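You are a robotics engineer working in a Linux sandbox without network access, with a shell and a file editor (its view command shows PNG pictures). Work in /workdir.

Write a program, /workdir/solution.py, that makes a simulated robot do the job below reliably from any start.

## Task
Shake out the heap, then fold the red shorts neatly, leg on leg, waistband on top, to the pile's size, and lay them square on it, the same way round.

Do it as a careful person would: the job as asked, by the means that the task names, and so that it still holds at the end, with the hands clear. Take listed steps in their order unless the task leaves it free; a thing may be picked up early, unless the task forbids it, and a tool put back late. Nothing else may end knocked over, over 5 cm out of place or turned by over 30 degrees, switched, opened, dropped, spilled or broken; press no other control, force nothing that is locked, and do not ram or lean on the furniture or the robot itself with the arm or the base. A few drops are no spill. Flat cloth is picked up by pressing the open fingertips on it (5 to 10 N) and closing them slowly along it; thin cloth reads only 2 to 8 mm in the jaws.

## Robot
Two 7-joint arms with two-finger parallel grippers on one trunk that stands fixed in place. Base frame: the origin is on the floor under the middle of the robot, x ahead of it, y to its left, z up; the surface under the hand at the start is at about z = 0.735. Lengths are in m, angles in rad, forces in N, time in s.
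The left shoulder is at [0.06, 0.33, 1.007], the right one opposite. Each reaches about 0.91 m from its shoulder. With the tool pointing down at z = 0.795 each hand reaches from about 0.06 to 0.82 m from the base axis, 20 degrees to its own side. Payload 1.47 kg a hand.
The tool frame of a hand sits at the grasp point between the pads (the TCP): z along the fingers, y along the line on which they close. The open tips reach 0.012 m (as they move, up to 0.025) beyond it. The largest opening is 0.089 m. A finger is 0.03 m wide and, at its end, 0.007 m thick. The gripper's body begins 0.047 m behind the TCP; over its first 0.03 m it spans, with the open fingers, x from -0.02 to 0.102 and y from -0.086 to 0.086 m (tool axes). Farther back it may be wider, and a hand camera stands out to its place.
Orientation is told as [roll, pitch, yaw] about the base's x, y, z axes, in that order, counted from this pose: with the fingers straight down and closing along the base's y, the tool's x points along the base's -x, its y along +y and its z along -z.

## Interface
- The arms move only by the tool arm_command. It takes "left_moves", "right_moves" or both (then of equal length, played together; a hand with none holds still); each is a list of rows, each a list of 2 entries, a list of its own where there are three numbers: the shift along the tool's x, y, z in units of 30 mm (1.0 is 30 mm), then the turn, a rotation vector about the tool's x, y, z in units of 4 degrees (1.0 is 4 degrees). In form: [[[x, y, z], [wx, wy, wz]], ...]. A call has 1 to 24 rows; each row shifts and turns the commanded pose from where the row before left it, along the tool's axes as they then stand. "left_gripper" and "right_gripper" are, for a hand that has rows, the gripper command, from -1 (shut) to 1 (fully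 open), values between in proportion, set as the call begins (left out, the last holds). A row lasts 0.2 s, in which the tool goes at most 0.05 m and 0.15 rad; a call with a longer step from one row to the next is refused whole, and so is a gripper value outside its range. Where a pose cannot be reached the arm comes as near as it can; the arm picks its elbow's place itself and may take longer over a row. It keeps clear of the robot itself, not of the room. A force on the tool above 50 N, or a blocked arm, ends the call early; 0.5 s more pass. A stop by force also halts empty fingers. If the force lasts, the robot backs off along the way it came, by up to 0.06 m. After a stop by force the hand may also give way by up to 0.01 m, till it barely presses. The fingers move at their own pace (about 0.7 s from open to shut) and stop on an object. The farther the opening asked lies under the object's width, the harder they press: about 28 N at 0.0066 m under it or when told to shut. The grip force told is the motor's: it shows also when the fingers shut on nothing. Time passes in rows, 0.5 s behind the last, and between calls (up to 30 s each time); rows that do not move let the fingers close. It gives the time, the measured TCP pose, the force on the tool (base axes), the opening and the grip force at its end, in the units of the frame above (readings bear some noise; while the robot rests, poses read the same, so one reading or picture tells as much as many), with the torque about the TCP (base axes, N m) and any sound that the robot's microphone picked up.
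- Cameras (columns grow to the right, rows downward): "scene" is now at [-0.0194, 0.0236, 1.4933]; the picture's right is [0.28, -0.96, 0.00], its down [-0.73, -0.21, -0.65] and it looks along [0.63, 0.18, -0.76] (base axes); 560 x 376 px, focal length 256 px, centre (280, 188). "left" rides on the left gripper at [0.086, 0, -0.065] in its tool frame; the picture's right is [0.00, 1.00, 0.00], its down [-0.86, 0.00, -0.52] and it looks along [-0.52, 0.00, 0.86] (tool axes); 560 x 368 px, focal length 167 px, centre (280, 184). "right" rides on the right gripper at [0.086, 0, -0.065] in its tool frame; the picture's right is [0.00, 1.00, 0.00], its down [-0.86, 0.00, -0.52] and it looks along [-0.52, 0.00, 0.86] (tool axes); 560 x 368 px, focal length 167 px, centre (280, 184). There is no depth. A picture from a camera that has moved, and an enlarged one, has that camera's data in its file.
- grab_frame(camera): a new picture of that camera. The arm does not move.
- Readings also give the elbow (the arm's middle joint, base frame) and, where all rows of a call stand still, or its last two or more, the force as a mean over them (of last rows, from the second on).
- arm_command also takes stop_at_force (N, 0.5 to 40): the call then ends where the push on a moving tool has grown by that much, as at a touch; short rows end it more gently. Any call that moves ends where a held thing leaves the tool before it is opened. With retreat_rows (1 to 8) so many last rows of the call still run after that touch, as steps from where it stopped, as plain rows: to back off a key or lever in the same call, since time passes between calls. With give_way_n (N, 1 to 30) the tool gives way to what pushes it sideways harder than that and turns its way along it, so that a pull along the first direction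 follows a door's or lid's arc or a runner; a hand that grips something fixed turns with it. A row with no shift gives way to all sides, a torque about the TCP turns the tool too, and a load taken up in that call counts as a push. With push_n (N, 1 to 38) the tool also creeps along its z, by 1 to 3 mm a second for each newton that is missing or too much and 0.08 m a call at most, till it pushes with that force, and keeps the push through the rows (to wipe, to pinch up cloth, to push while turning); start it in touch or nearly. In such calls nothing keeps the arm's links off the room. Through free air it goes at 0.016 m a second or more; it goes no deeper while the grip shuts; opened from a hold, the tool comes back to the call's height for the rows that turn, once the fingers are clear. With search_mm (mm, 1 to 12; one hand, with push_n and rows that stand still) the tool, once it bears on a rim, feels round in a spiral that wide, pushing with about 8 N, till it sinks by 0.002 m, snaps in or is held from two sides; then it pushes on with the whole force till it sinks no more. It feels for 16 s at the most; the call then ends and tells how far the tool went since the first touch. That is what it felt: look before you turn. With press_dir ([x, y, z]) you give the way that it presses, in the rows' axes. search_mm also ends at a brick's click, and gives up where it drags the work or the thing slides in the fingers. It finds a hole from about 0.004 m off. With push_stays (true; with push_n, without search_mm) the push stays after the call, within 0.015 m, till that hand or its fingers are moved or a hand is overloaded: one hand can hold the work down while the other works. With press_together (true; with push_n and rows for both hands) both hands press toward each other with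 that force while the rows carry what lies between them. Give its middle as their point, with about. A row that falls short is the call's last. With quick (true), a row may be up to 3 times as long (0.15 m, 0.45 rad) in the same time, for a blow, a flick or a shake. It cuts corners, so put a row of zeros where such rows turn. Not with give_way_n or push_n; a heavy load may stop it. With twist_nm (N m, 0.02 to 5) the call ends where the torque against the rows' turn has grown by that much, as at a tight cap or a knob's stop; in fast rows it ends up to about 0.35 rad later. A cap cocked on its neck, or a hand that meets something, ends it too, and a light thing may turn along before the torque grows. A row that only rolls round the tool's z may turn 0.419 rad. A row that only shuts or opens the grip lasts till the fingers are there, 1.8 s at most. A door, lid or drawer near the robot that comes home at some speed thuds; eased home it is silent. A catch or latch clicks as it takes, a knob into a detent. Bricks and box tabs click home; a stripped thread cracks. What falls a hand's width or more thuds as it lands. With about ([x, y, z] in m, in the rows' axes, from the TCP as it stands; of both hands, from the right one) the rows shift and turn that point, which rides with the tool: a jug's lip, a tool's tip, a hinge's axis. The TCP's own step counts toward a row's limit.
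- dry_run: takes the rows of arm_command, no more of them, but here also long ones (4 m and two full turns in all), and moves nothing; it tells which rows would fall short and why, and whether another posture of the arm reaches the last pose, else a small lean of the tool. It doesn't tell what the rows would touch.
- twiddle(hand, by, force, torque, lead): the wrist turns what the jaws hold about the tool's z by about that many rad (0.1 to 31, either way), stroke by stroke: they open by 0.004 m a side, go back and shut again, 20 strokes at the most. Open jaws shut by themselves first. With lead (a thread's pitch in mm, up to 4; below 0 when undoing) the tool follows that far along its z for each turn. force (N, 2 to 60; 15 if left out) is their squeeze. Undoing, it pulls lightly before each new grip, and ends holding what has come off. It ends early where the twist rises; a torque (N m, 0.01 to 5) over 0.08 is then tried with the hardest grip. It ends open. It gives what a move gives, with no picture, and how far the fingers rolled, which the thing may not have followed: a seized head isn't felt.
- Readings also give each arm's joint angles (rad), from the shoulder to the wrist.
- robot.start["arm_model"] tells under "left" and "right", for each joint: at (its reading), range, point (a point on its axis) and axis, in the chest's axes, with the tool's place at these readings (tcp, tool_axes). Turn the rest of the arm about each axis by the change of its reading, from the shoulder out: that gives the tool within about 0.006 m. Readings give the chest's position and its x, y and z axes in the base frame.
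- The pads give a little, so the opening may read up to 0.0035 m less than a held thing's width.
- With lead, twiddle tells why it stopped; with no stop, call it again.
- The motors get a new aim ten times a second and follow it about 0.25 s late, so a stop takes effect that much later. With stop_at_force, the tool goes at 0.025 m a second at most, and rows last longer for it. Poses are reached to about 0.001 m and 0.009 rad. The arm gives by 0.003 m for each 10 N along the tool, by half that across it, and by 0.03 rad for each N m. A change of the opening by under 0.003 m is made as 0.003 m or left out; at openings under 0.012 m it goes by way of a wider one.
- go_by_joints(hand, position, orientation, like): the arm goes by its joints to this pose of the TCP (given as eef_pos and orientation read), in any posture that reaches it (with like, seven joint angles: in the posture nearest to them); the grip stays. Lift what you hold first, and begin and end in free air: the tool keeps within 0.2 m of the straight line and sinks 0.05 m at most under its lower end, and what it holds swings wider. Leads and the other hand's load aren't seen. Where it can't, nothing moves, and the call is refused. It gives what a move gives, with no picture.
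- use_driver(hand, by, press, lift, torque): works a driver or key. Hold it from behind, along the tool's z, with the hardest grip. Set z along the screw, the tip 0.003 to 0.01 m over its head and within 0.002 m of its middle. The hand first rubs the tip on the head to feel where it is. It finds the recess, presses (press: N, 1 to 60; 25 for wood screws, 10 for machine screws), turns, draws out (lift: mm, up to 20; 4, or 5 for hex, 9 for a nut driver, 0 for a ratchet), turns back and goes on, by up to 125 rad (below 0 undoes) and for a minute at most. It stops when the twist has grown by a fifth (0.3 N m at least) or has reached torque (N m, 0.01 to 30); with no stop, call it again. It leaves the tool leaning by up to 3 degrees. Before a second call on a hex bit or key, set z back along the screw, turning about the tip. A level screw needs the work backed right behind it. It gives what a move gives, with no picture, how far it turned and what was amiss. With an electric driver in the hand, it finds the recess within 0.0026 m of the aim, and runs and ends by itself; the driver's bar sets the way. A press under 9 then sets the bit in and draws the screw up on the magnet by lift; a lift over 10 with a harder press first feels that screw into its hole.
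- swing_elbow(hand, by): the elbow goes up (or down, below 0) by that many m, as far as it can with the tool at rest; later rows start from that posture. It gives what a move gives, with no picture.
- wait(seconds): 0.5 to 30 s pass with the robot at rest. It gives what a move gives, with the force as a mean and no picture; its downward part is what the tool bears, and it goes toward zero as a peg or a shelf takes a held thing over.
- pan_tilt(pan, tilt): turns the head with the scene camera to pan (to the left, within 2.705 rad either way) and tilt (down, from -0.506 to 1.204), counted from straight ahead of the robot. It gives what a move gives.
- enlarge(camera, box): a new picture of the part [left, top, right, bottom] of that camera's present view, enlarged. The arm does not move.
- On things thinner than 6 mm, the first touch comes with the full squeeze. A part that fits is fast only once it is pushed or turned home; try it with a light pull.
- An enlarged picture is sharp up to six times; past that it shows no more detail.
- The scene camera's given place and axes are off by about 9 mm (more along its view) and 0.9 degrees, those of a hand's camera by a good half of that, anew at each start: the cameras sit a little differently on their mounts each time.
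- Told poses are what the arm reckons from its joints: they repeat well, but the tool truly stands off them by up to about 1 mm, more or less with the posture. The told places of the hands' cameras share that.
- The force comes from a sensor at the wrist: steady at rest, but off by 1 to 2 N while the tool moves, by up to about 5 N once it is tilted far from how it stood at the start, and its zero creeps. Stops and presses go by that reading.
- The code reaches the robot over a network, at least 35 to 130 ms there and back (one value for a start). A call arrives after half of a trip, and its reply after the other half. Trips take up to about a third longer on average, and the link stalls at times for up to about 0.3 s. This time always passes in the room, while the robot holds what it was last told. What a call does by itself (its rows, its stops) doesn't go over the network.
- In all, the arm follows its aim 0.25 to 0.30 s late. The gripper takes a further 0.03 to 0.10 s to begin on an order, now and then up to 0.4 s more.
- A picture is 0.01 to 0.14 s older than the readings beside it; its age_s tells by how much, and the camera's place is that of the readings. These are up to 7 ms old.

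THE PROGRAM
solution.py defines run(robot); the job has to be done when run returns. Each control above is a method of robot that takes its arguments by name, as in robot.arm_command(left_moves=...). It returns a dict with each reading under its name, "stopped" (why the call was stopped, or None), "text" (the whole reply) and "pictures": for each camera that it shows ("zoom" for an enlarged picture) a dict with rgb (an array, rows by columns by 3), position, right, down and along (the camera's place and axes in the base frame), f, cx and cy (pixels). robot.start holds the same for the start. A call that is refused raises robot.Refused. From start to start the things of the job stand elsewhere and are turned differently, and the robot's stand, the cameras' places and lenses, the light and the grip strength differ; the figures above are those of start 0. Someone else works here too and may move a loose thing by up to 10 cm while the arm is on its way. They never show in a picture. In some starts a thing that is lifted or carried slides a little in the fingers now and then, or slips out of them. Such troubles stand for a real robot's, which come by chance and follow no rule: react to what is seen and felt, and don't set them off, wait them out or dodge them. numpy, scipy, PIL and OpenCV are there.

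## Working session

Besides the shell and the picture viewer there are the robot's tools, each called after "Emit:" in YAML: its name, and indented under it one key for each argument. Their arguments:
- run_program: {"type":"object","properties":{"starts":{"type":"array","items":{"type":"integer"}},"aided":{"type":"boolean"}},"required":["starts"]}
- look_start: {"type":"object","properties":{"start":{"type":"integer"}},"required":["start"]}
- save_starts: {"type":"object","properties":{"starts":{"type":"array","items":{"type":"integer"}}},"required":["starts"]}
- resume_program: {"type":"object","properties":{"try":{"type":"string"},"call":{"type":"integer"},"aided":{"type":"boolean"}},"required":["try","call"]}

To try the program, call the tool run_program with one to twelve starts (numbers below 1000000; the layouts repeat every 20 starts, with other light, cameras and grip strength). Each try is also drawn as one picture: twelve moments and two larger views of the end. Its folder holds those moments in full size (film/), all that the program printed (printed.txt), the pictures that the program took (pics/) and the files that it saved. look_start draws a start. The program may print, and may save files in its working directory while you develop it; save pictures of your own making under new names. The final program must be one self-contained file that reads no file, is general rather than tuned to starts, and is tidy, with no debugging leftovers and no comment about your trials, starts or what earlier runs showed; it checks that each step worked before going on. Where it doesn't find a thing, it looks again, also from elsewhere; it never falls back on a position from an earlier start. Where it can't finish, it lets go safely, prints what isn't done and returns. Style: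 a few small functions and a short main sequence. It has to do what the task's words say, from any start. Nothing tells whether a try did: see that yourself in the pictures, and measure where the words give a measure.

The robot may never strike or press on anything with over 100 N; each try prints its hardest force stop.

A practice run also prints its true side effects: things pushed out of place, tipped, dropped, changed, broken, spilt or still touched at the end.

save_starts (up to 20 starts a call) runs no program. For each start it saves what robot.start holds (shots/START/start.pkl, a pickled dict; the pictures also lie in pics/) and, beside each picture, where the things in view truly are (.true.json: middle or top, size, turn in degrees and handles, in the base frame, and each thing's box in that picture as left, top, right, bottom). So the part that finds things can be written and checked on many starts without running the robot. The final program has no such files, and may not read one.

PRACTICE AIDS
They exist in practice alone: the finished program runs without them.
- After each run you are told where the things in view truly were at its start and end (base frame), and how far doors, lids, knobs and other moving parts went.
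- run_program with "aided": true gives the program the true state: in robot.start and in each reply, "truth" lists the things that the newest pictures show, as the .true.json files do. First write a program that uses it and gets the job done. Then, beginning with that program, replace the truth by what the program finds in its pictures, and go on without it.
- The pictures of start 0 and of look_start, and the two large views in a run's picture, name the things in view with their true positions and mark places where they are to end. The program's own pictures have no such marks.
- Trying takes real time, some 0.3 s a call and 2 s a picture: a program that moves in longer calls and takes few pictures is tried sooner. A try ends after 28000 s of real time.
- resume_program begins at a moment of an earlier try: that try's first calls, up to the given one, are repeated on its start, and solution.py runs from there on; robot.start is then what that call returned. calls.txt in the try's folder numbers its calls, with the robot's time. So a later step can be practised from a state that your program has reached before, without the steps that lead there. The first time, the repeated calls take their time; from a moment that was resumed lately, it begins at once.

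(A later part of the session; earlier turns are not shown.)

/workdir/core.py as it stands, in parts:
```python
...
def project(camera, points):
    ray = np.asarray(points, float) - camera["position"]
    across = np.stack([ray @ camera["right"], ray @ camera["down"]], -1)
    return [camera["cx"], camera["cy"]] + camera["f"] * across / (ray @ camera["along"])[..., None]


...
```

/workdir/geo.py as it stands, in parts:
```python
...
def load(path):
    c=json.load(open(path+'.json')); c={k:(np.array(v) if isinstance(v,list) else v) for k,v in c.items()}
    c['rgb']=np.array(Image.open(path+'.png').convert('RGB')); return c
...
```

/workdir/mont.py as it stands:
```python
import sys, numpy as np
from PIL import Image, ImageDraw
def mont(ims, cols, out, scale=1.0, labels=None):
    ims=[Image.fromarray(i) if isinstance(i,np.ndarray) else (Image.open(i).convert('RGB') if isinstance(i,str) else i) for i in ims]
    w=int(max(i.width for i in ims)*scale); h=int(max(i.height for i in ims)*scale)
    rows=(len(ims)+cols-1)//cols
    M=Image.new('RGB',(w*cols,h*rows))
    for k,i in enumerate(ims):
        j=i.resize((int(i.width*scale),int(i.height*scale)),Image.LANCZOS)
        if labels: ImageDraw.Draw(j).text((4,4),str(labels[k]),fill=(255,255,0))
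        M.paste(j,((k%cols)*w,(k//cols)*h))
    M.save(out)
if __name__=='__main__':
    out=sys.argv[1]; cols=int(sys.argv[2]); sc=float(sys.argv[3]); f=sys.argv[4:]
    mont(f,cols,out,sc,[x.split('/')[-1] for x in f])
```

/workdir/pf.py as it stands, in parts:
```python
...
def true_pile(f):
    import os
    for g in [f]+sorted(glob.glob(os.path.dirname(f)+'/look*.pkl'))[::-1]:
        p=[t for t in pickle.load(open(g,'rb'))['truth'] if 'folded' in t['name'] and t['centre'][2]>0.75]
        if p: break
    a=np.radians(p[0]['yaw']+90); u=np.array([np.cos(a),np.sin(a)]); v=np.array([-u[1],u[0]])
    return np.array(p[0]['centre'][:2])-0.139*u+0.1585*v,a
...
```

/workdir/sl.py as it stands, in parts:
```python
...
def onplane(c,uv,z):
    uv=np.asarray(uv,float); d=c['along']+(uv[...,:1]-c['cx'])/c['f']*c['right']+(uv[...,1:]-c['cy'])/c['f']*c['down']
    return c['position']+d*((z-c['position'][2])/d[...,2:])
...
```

View /workdir/view/a.png

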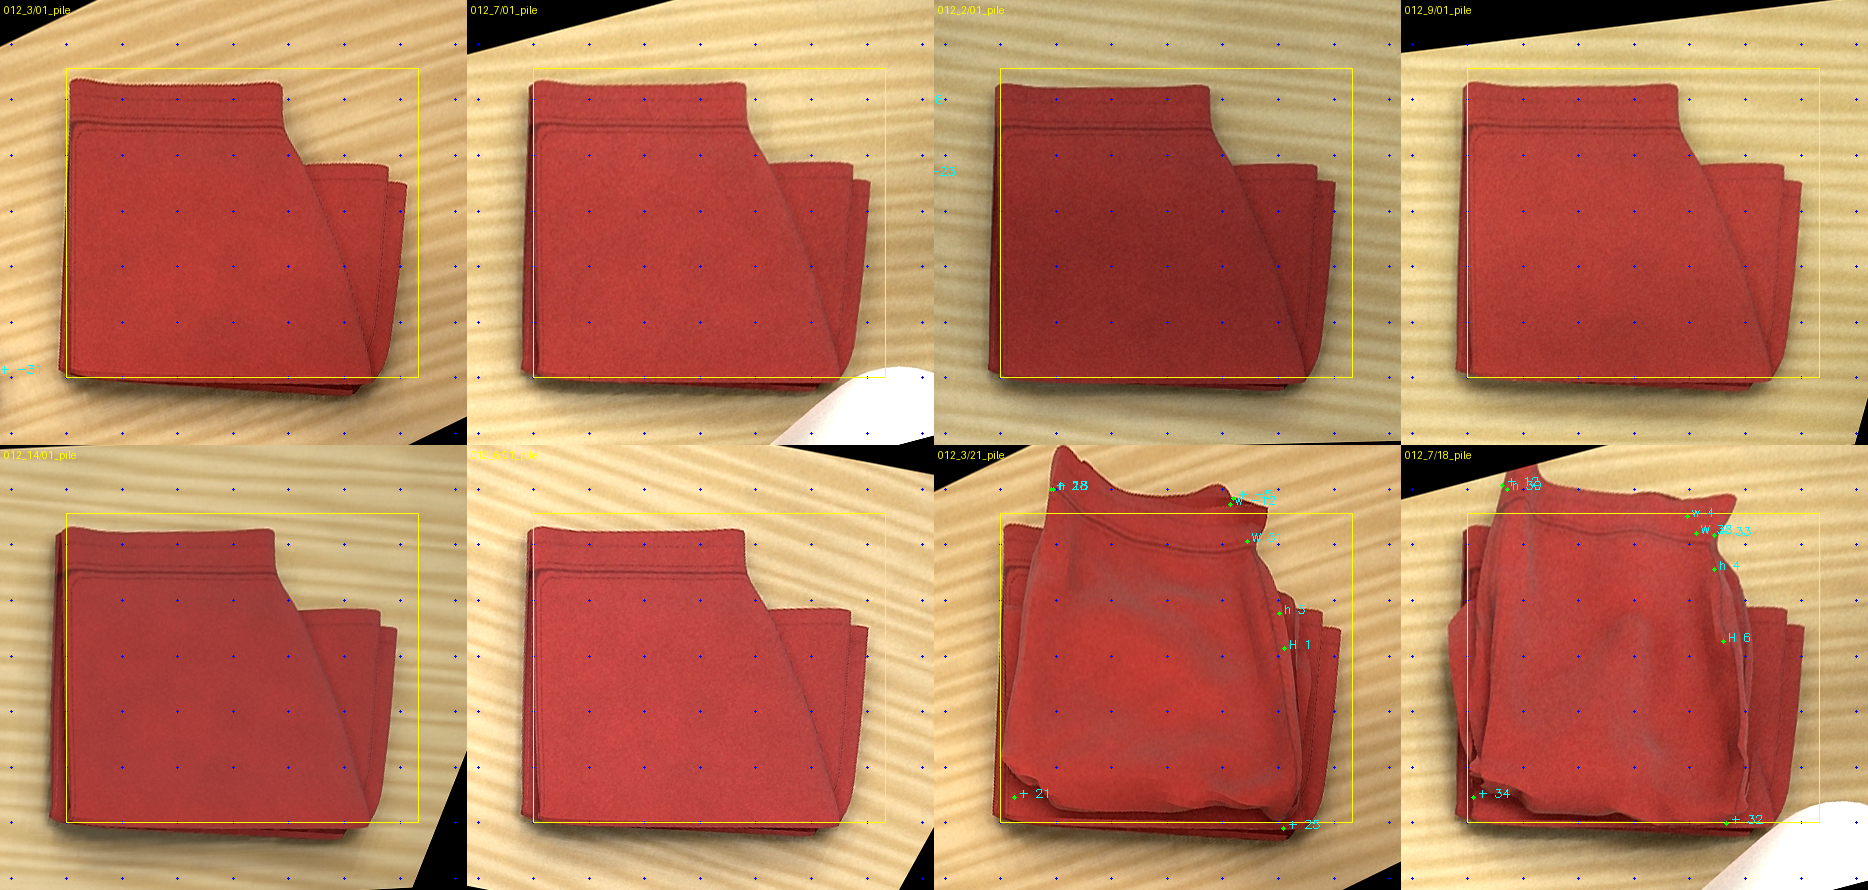

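```bash
cd /workdir && cat > st.py <<'EOF'
"""geometry of the crosswise fold by stage, in the frame of the two hands (mm): along fold line from L, and distance from it"""
import glob,pickle,sys,re,numpy as np
from pf import true_pile
for r in sorted(glob.glob(sys.argv[1]),key=lambda x:int(x.split('start')[-1].split('_')[0])):
    fs=sorted(glob.glob(r+'/look*')); D=[pickle.load(open(f,'rb')) for f in fs]
    for i in [j for j,f in enumerate(fs) if 'folded_piece' in f]:
        print(r[5:],[l for l in open(r+'/log.txt') if l.startswith('variant')][0].strip()[8:])
        log=[l for l in open(r+'/log.txt') if l.startswith('#') and int(l[1:].split()[0])>D[i]['n']]
        g=[l for l in log if 'gather/stay' in l][:12]
        P=lambda l,h:np.array(eval(re.search(h+r':(\[.*?\])',l).group(1)))[:3]
        Ls=[l for l in g if float(re.search(r'l:.*?op=([\d.]+)',l).group(1))<0.02]; Rs=[l for l in Ls if float(re.search(r'r:.*?op=([\d.]+)',l).group(1))<0.02]
        if not Rs: continue
        for j in range(i,min(len(fs),i+9)):
            d=D[j]; name=fs[j].split('look')[1][3:-4]
            if j>i and ('folded_piece' in name or 'drag' in name or 'grasp' in name): break
            t=[t for t in d['truth'] if 'football' in t['name']]
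            if not t or j==i+1: continue
            t=t[0]; L,R=np.array(d['now']['left_eef_pos']),np.array(d['now']['right_eef_pos'])
            if j==i: L,R=P(Ls[0],'l'),P(Rs[0],'r')
            if np.linalg.norm(L-R)>0.5:
                o,a=true_pile(fs[j]); L=np.r_[o,0.767]; R=L+0.2*np.array([np.sin(a),-np.cos(a),0]); name='FINAL(pile frame)'
            v=(R-L)/np.linalg.norm(R-L); u=np.cross([0,0,1],v)
            s=' '.join(f"{n}({(p-L)@v*1e3:4.0f},{(p-L)@u*1e3:4.0f},{(p-L)[2]*1e3:4.0f})" for n,p in zip('HhwWn',np.array(t['own_corners']+[t['neck']])))
            c=np.array(t['corners'])-L
            print(f"  {name[:22]:22} w={np.linalg.norm(L-R)*1e3:3.0f} {s} box v {(c@v).min()*1e3:.0f}..{(c@v).max()*1e3:.0f} u {(c@u).min()*1e3:.0f}..{(c@u).max()*1e3:.0f} top {t['top_z']} op {d['now']['left_opening']} {d['now']['right_opening']}")
EOF
python3 st.py 'runs/012*'; for k in 0 2 3 6 7 8 14 16; do grep -A4 "pinch_in_line/pinch/gather/move" runs/012_start$k/log.txt | head -0; grep -E "lift_and_turn|fold_leg_on_leg/shake_taut/move" runs/012_start$k/log.txt | head -2 | cut -c1-260; done; grep -B6 "SETBACK an arm" runs/012_start2/log.txt | cut -c1-500
```

```text
012_start3 3 {'taut': 6, 'narrow': 0.12, 'short': 9, 'waist': 0.028, 'cross': 0.4, 'side': 0.035}
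  folded_piece           w=198 H( 244,-195, -15) h( 237,-198, -23) w( 166, 277, -26) W( 158, 258,   4) n( -17, 265, -12) box v -19..250 u -198..279 top 0.769 op 0.0576 0.0579
  x_pinch_in_line_pinch  w=196 H( 216,-177, -13) h( 207,-183, -24) w( 190, 259, -31) W( 183, 230,   1) n(  14, 268,  -9) box v -41..225 u -183..268 top 0.779 op 0.0067 0.009
  x_fold_onto_pile_shake w=194 H( 221, -43,-199) h( 218, -15,-215) w( 182,   6,-290) W( 185,  57,-254) n(  16,  55,-274) box v -24..236 u -43..66 top 1.088 op 0.0064 0.007
  x_fold_onto_pile_stay  w=191 H( 224, -20,-196) h( 217,   5,-207) w( 166,  25,-272) W( 171,  73,-232) n(  11,  93,-240) box v -27..236 u -28..102 top 1.085 op 0.0064 0.0064
  x_release_let_go       w=190 H( 233, 129, -40) h( 229, 161, -36) w( 183, 257, -54) W( 188, 238,  -9) n(  12, 271, -21) box v -7..238 u -26..271 top 0.815 op 0.0314 0.0317
  FINAL(pile frame)      w=200 H( 255, 157,   1) h( 251, 189,   5) w( 207, 286, -12) W( 222, 253,  31) n(  48, 300,  28) box v 12..254 u -5..300 top 0.811 op 0.0579 0.0576
012_start6 6 {'taut': 6, 'narrow': 0.12, 'short': 5, 'waist': 0.028, 'cross': 0.4, 'side': 0.035}
  folded_piece           w=207 H( 264,-196, -21) h( 240,-210, -13) w( 161, 243,   5) W( 161, 270, -21) n(  -5, 272,   3) box v -5..274 u -194..277 top 0.771 op 0.0581 0.0575
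  x_pinch_in_line_pinch  w=204 H( 230,-193, -22) h( 206,-191, -11) w( 167, 219,   1) W( 164, 260, -24) n(  -0, 270, -15) box v -24..237 u -190..270 top 0.783 op 0.0061 0.0068
  x_fold_onto_pile_shake w=200 H(  32, -34,-329) h( 220, -22,-210) w( 156,  73,-234) W(  13,  53,-315) n(  -7,  86,-268) box v -50..235 u -50..56 top 1.09 op 0.0061 0.0051
  x_fold_onto_pile_stay  w=201 H(  39, -34,-321) h( 234, -22,-205) w( 160,  85,-225) W(  21,  60,-307) n(   5,  99,-257) box v -48..246 u -31..71 top 1.087 op 0.0061 0.0051
  x_release_let_go       w=202 H(  39, 223, -73) h( 226, 161, -40) w( 167, 232, -20) W(  35, 285, -63) n(  -7, 263, -37) box v -60..249 u -19..257 top 0.807 op 0.0309 0.0313
012_start7 7 {'taut': 6, 'narrow': 0.12, 'short': 9, 'waist': 0.028, 'cross': 0.4, 'side': 0.035}
  folded_piece           w=168 H( 222,-193, -20) h( 200,-212, -29) w( 168, 238, -23) W( 140, 238, -14) n( -19, 288, -19) box v -46..213 u -212..288 top 0.777 op 0.0581 0.0581
  x_pinch_in_line_pinch  w=167 H( 195,-177, -23) h( 169,-208, -35) w( 184, 226, -29) W( 166, 221, -20) n(   8, 274, -11) box v -69..255 u -211..276 top 0.78 op 0.0091 0.0072
  x_fold_onto_pile_shake w=166 H( 210, -29,-201) h( 192,  -6,-246) w( 170,   5,-279) W( 164,  78,-259) n(  -1,  70,-280) box v -43..220 u -36..79 top 1.086 op 0.0065 0.0055
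  x_fold_onto_pile_stay  w=163 H( 207, -30,-192) h( 191,  -3,-234) w( 170,  11,-265) W( 163,  92,-242) n(   4,  90,-267) box v -46..219 u -33..98 top 1.081 op 0.0065 0.0055
  x_release_let_go       w=162 H( 210, 133, -35) h( 202, 197, -37) w( 178, 245, -38) W( 183, 234,  -4) n(   9, 274, -16) box v -23..216 u -16..275 top 0.817 op 0.0312 0.0307
  FINAL(pile frame)      w=200 H( 231, 164,   6) h( 222, 228,   4) w( 198, 276,   4) W( 206, 260,  38) n(  36, 300,  30) box v 5..233 u -1..303 top 0.816 op 0.0581 0.0581
012_start14 14 {'taut': 4, 'narrow': 0.12, 'short': 5, 'waist': 0.028, 'cross': 0.4, 'side': 0.035}
  folded_piece           w=209 H( 234,-178, -16) h( 268,-165, -26) w( 151, 282, -23) W( 138, 251,   1) n( -36, 268,   2) box v -36..280 u -173..282 top 0.777 op 0.0575 0.0584
  x_pinch_in_line_pinch  w=206 H( 213,-155, -18) h( 249,-156, -26) w( 162, 273, -34) W( 150, 240,  -6) n( -25, 273, -19) box v -25..261 u -154..273 top 0.778 op 0.0088 0.008
  x_fold_onto_pile_shake w=203 H( 203, -30,-173) h( 244,  -4,-181) w( 153,  12,-301) W( 156,  58,-251) n( -14,  63,-284) box v -10..254 u -32..72 top 1.094 op 0.0069 0.0069
  x_fold_onto_pile_stay  w=202 H( 227, -20,-174) h( 252, -13,-175) w( 148,   9,-298) W( 158,  63,-242) n(  -6,  83,-266) box v -16..261 u -20..92 top 1.086 op 0.0064 0.0069
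  x_release_let_go       w=201 H( 225, 121, -39) h( 254, 127, -39) w( 150, 266, -71) W( 151, 254, -17) n( -28, 273, -58) box v -28..248 u -6..274 top 0.806 op 0.0312 0.0308
  FINAL(pile frame)      w=200 H( 158, 147,   2) h( 186, 154,   2) w(  79, 290, -30) W(  81, 274,  25) n( -98, 291, -16) box v -98..181 u 0..299 top 0.804 op 0.0573 0.0575
012_start16 16 {'taut': 4, 'narrow': 0.12, 'short': 5, 'waist': 0.028, 'cross': 1.0, 'side': 0.035}
#128 [fold_leg_on_leg/lift_and_turn/move] t=289.4 w=3413 l:[0.419, 0.354, 1.124, 1.598, 0.0, -0.15] F=[-0.2, -0.4, -1.5] op=0.0039 r:[0.42, -0.018, 1.12, 1.603, -0.007, 0.145] F=[0.0, 0.5, -1.4] op=0.0039 
#129 [fold_leg_on_leg/shake_taut/move] t=291.0 w=3434 l:[0.42, 0.368, 1.125, 1.596, -0.0, -0.152] F=[-0.3, -2.1, -1.3] op=0.0039 r:[0.419, -0.032, 1.121, 1.603, -0.007, 0.149] F=[0.3, 2.1, -1.0] op=0.0039 stopped in row 1 (right hand): the force on the tool ch
#91 [fold_leg_on_leg/lift_and_turn/move] t=185.5 w=1987 l:[0.422, 0.303, 1.125, 1.58, -0.006, -0.152] F=[0.1, -0.5, -1.4] op=0.0035 r:[0.419, -0.063, 1.121, 1.578, -0.003, 0.141] F=[0.5, 0.7, -0.7] op=0.0045 
#92 [fold_leg_on_leg/shake_taut/move] t=186.9 w=2004 l:[0.422, 0.313, 1.125, 1.576, -0.006, -0.157] F=[0.3, -2.0, -0.8] op=0.0035 r:[0.418, -0.073, 1.12, 1.576, -0.004, 0.149] F=[0.4, 2.6, -1.0] op=0.0045 stopped in row 1 (right hand): the force on the tool ch
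#107 [fold_leg_on_leg/lift_and_turn/move] t=216.9 w=2231 l:[0.438, 0.462, 1.119, 1.489, 0.019, -0.191] F=[0.4, -0.6, -1.1] op=0.0041 r:[0.416, 0.088, 1.118, 1.481, 0.025, 0.155] F=[0.2, 1.0, -1.0] op=0.0044 
#108 [fold_leg_on_leg/lift_and_turn/move] t=217.8 w=2243 l:[0.42, 0.462, 1.125, 1.552, 0.004, -0.154] F=[0.1, -0.7, -1.1] op=0.0041 r:[0.42, 0.084, 1.125, 1.548, -0.004, 0.147] F=[0.3, 0.7, -1.0] op=0.0044 
#77 [fold_leg_on_leg/lift_and_turn/move] t=159.9 w=1652 l:[0.42, 0.207, 1.125, 1.575, -0.001, -0.148] F=[0.2, -0.1, -1.3] op=0.0041 r:[0.418, -0.152, 1.122, 1.571, 0.0, 0.145] F=[0.4, 0.0, -1.2] op=0.0077 
#78 [fold_leg_on_leg/shake_taut/move] t=162.4 w=1672 l:[0.421, 0.244, 1.124, 1.571, -0.0, -0.15] F=[-0.2, -2.1, -1.2] op=0.0041 r:[0.418, -0.189, 1.122, 1.571, 0.0, 0.145] F=[0.2, 2.1, -1.0] op=0.0072 stopped in row 2 (right hand): the force on the tool change
#127 [fold_leg_on_leg/lift_and_turn/move] t=282.3 w=3228 l:[0.419, 0.444, 1.123, 1.55, 0.001, -0.154] F=[0.2, -0.7, -1.6] op=0.0047 r:[0.422, 0.071, 1.119, 1.545, -0.007, 0.143] F=[-0.1, 0.8, -1.0] op=0.0047 
#128 [fold_leg_on_leg/shake_taut/move] t=284.1 w=3251 l:[0.42, 0.462, 1.124, 1.547, -0.002, -0.157] F=[-0.1, -1.7, -1.3] op=0.0047 r:[0.421, 0.052, 1.121, 1.545, -0.005, 0.147] F=[0.0, 1.7, -0.8] op=0.0047 stopped in row 1 (right hand): the force on the tool c
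#96 [fold_leg_on_leg/lift_and_turn/move] t=211.2 w=2306 l:[0.42, 0.206, 1.124, 1.554, -0.001, -0.154] F=[0.3, -0.7, -1.3] op=0.0048 r:[0.419, -0.156, 1.121, 1.549, -0.001, 0.145] F=[0.6, 0.7, -2.1] op=0.0043 
#97 [fold_leg_on_leg/shake_taut/move] t=212.7 w=2330 l:[0.419, 0.216, 1.124, 1.552, -0.001, -0.155] F=[0.1, -2.3, -1.4] op=0.0048 r:[0.418, -0.166, 1.121, 1.549, -0.001, 0.146] F=[0.5, 2.6, -2.1] op=0.0043 stopped in row 1 (right hand): the force on the tool c
#110 [fold_leg_on_leg/lift_and_turn/move] t=248.8 w=2975 l:[0.422, 0.426, 1.125, 1.556, -0.004, -0.15] F=[0.2, -0.4, -1.4] op=0.0048 r:[0.42, 0.06, 1.12, 1.552, -0.009, 0.147] F=[0.1, 0.3, -1.0] op=0.0031 
#111 [fold_leg_on_leg/shake_taut/move] t=251.1 w=2999 l:[0.422, 0.456, 1.124, 1.551, -0.006, -0.154] F=[0.2, -2.4, -1.6] op=0.0048 r:[0.42, 0.03, 1.12, 1.552, -0.009, 0.15] F=[0.4, 2.6, -0.5] op=0.0031 stopped in row 1 (left hand): the force on the tool change
#74 [fold_leg_on_leg/let_go/stay] t=164.7 w=1683 l:[0.695, 0.272, 0.763, 0.051, 0.009, -0.002] F=[-1.2, 0.3, 7.6] op=0.0115 r:[0.29, 0.082, 0.776, 1.51, -0.093, 0.332] F=[-0.6, -0.6, -0.1] op=0.0577 
        q [0.3, 0.8, -0.3, 1.5, 0.2, 0.9, 0.0] [0.6, 0.3, 0.4, 2.4, 0.6, 0.3, -1.0]
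#75 [fold_leg_on_leg/pinch_in_line/move] t=167.3 w=1709 l:[0.693, 0.283, 0.769, 0.049, -0.001, -0.648] F=[0.1, 0.1, -1.0] op=0.0111 r:[0.291, 0.082, 0.815, 1.51, -0.095, 0.332] F=[-0.5, -0.4, -0.3] op=0.0577 
        q [-0.2, 0.9, 0.1, 1.4, 0.7, 1.1, -0.5] [0.6, 0.2, 0.4, 2.4, 0.5, 0.4, -1.0]
#76 [pinch_in_line/pinch/gather/move] t=171.4 w=1745 l:[0.693, 0.283, 0.769, 0.049, -0.001, -0.648] F=[-0.3, -0.2, -1.1] op=0.0111 r:[0.315, 0.239, 0.805, 0.21, 0.295, 0.049] F=[-0.1, -0.3, 0.5] op=0.0577 
        q [-0.2, 0.9, 0.1, 1.4, 0.7, 1.1, -0.5] [1.5, 0.6, -0.3, 1.7, -0.2, 0.7, 1.1]
!!! SETBACK an arm did not get through
```

```bash
cd /workdir && python3 - <<'EOF'
import glob,pickle,numpy as np,cv2,geo,re
from mont import mont
from sl import onplane
ims=[];lab=[]
for k in (0,3,6,8,14,7,16):
    r=f'runs/012_start{k}'; fs=sorted(glob.glob(r+'/look*'))
    i=[j for j,f in enumerate(fs) if 'x_pinch_inner_hems_pinch' in f][0]
    i0=[j for j,f in enumerate(fs[:i]) if 'shake_out' in f][-1]
    D=[pickle.load(open(fs[j],'rb')) for j in (i0,i,i+1)]
    R=np.array(D[2]['now']['right_eef_pos'])
    nn=[[t for t in d['truth'] if 'football' in t['name']][0]['neck'] for d in D]
    print(k,'R',R,'op',D[2]['now']['right_opening'],'n',nn)
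    for d in D[:2]:
        box=(R[0]-0.09,R[0]+0.12,R[1]-0.14,R[1]+0.14); res=0.0006
        o=geo.top(d['cam'],*box,res,z=0.745,grid=0.05); o=np.clip((o.astype(float)-15)*1.6,0,255).astype(np.uint8)
        pix=lambda q:(int((box[3]-q[1])/res),int((box[1]-q[0])/res))
        cv2.rectangle(o,pix(R[:2]+[0.022,0.03]),pix(R[:2]+[-0.007,-0.03]),(255,255,0),1)
        p=[t for t in d['truth'] if 'football' in t['name']][0]['neck']; cv2.circle(o,pix(onplane(d['cam'],geo.project(d['cam'],p),0.745)),3,(0,255,0),-1)
        ims.append(o); lab.append(str(k))
mont(ims,4,'view/a.png',1.0,lab)
EOF
```

```text
0 R [0.4265 0.1852 0.7665] op 0.0043 n [[0.382, 0.192, 0.773], [0.358, 0.187, 0.74], [0.366, 0.189, 0.753]]
3 R [0.3746 0.1137 0.7666] op 0.0048 n [[0.34, 0.102, 0.756], [0.335, 0.099, 0.749], [0.344, 0.112, 0.76]]
6 R [0.4147 0.2615 0.7664] op 0.0048 n [[0.368, 0.259, 0.776], [0.351, 0.255, 0.747], [0.358, 0.266, 0.765]]
8 R [0.3719 0.2298 0.7664] op 0.0068 n [[0.338, 0.217, 0.768], [0.313, 0.212, 0.746], [0.316, 0.216, 0.751]]
14 R [0.3774 0.0665 0.7649] op 0.006 n [[0.336, 0.062, 0.782], [0.313, 0.057, 0.758], [0.325, 0.061, 0.775]]
7 R [0.2974 0.0414 0.7672] op 0.0084 n [[0.276, 0.029, 0.743], [0.272, 0.026, 0.741], [0.277, 0.039, 0.751]]
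16 R [0.3751 0.2207 0.7652] op 0.0084 n [[0.342, 0.21, 0.75], [0.339, 0.206, 0.741], [0.347, 0.217, 0.752]]
```

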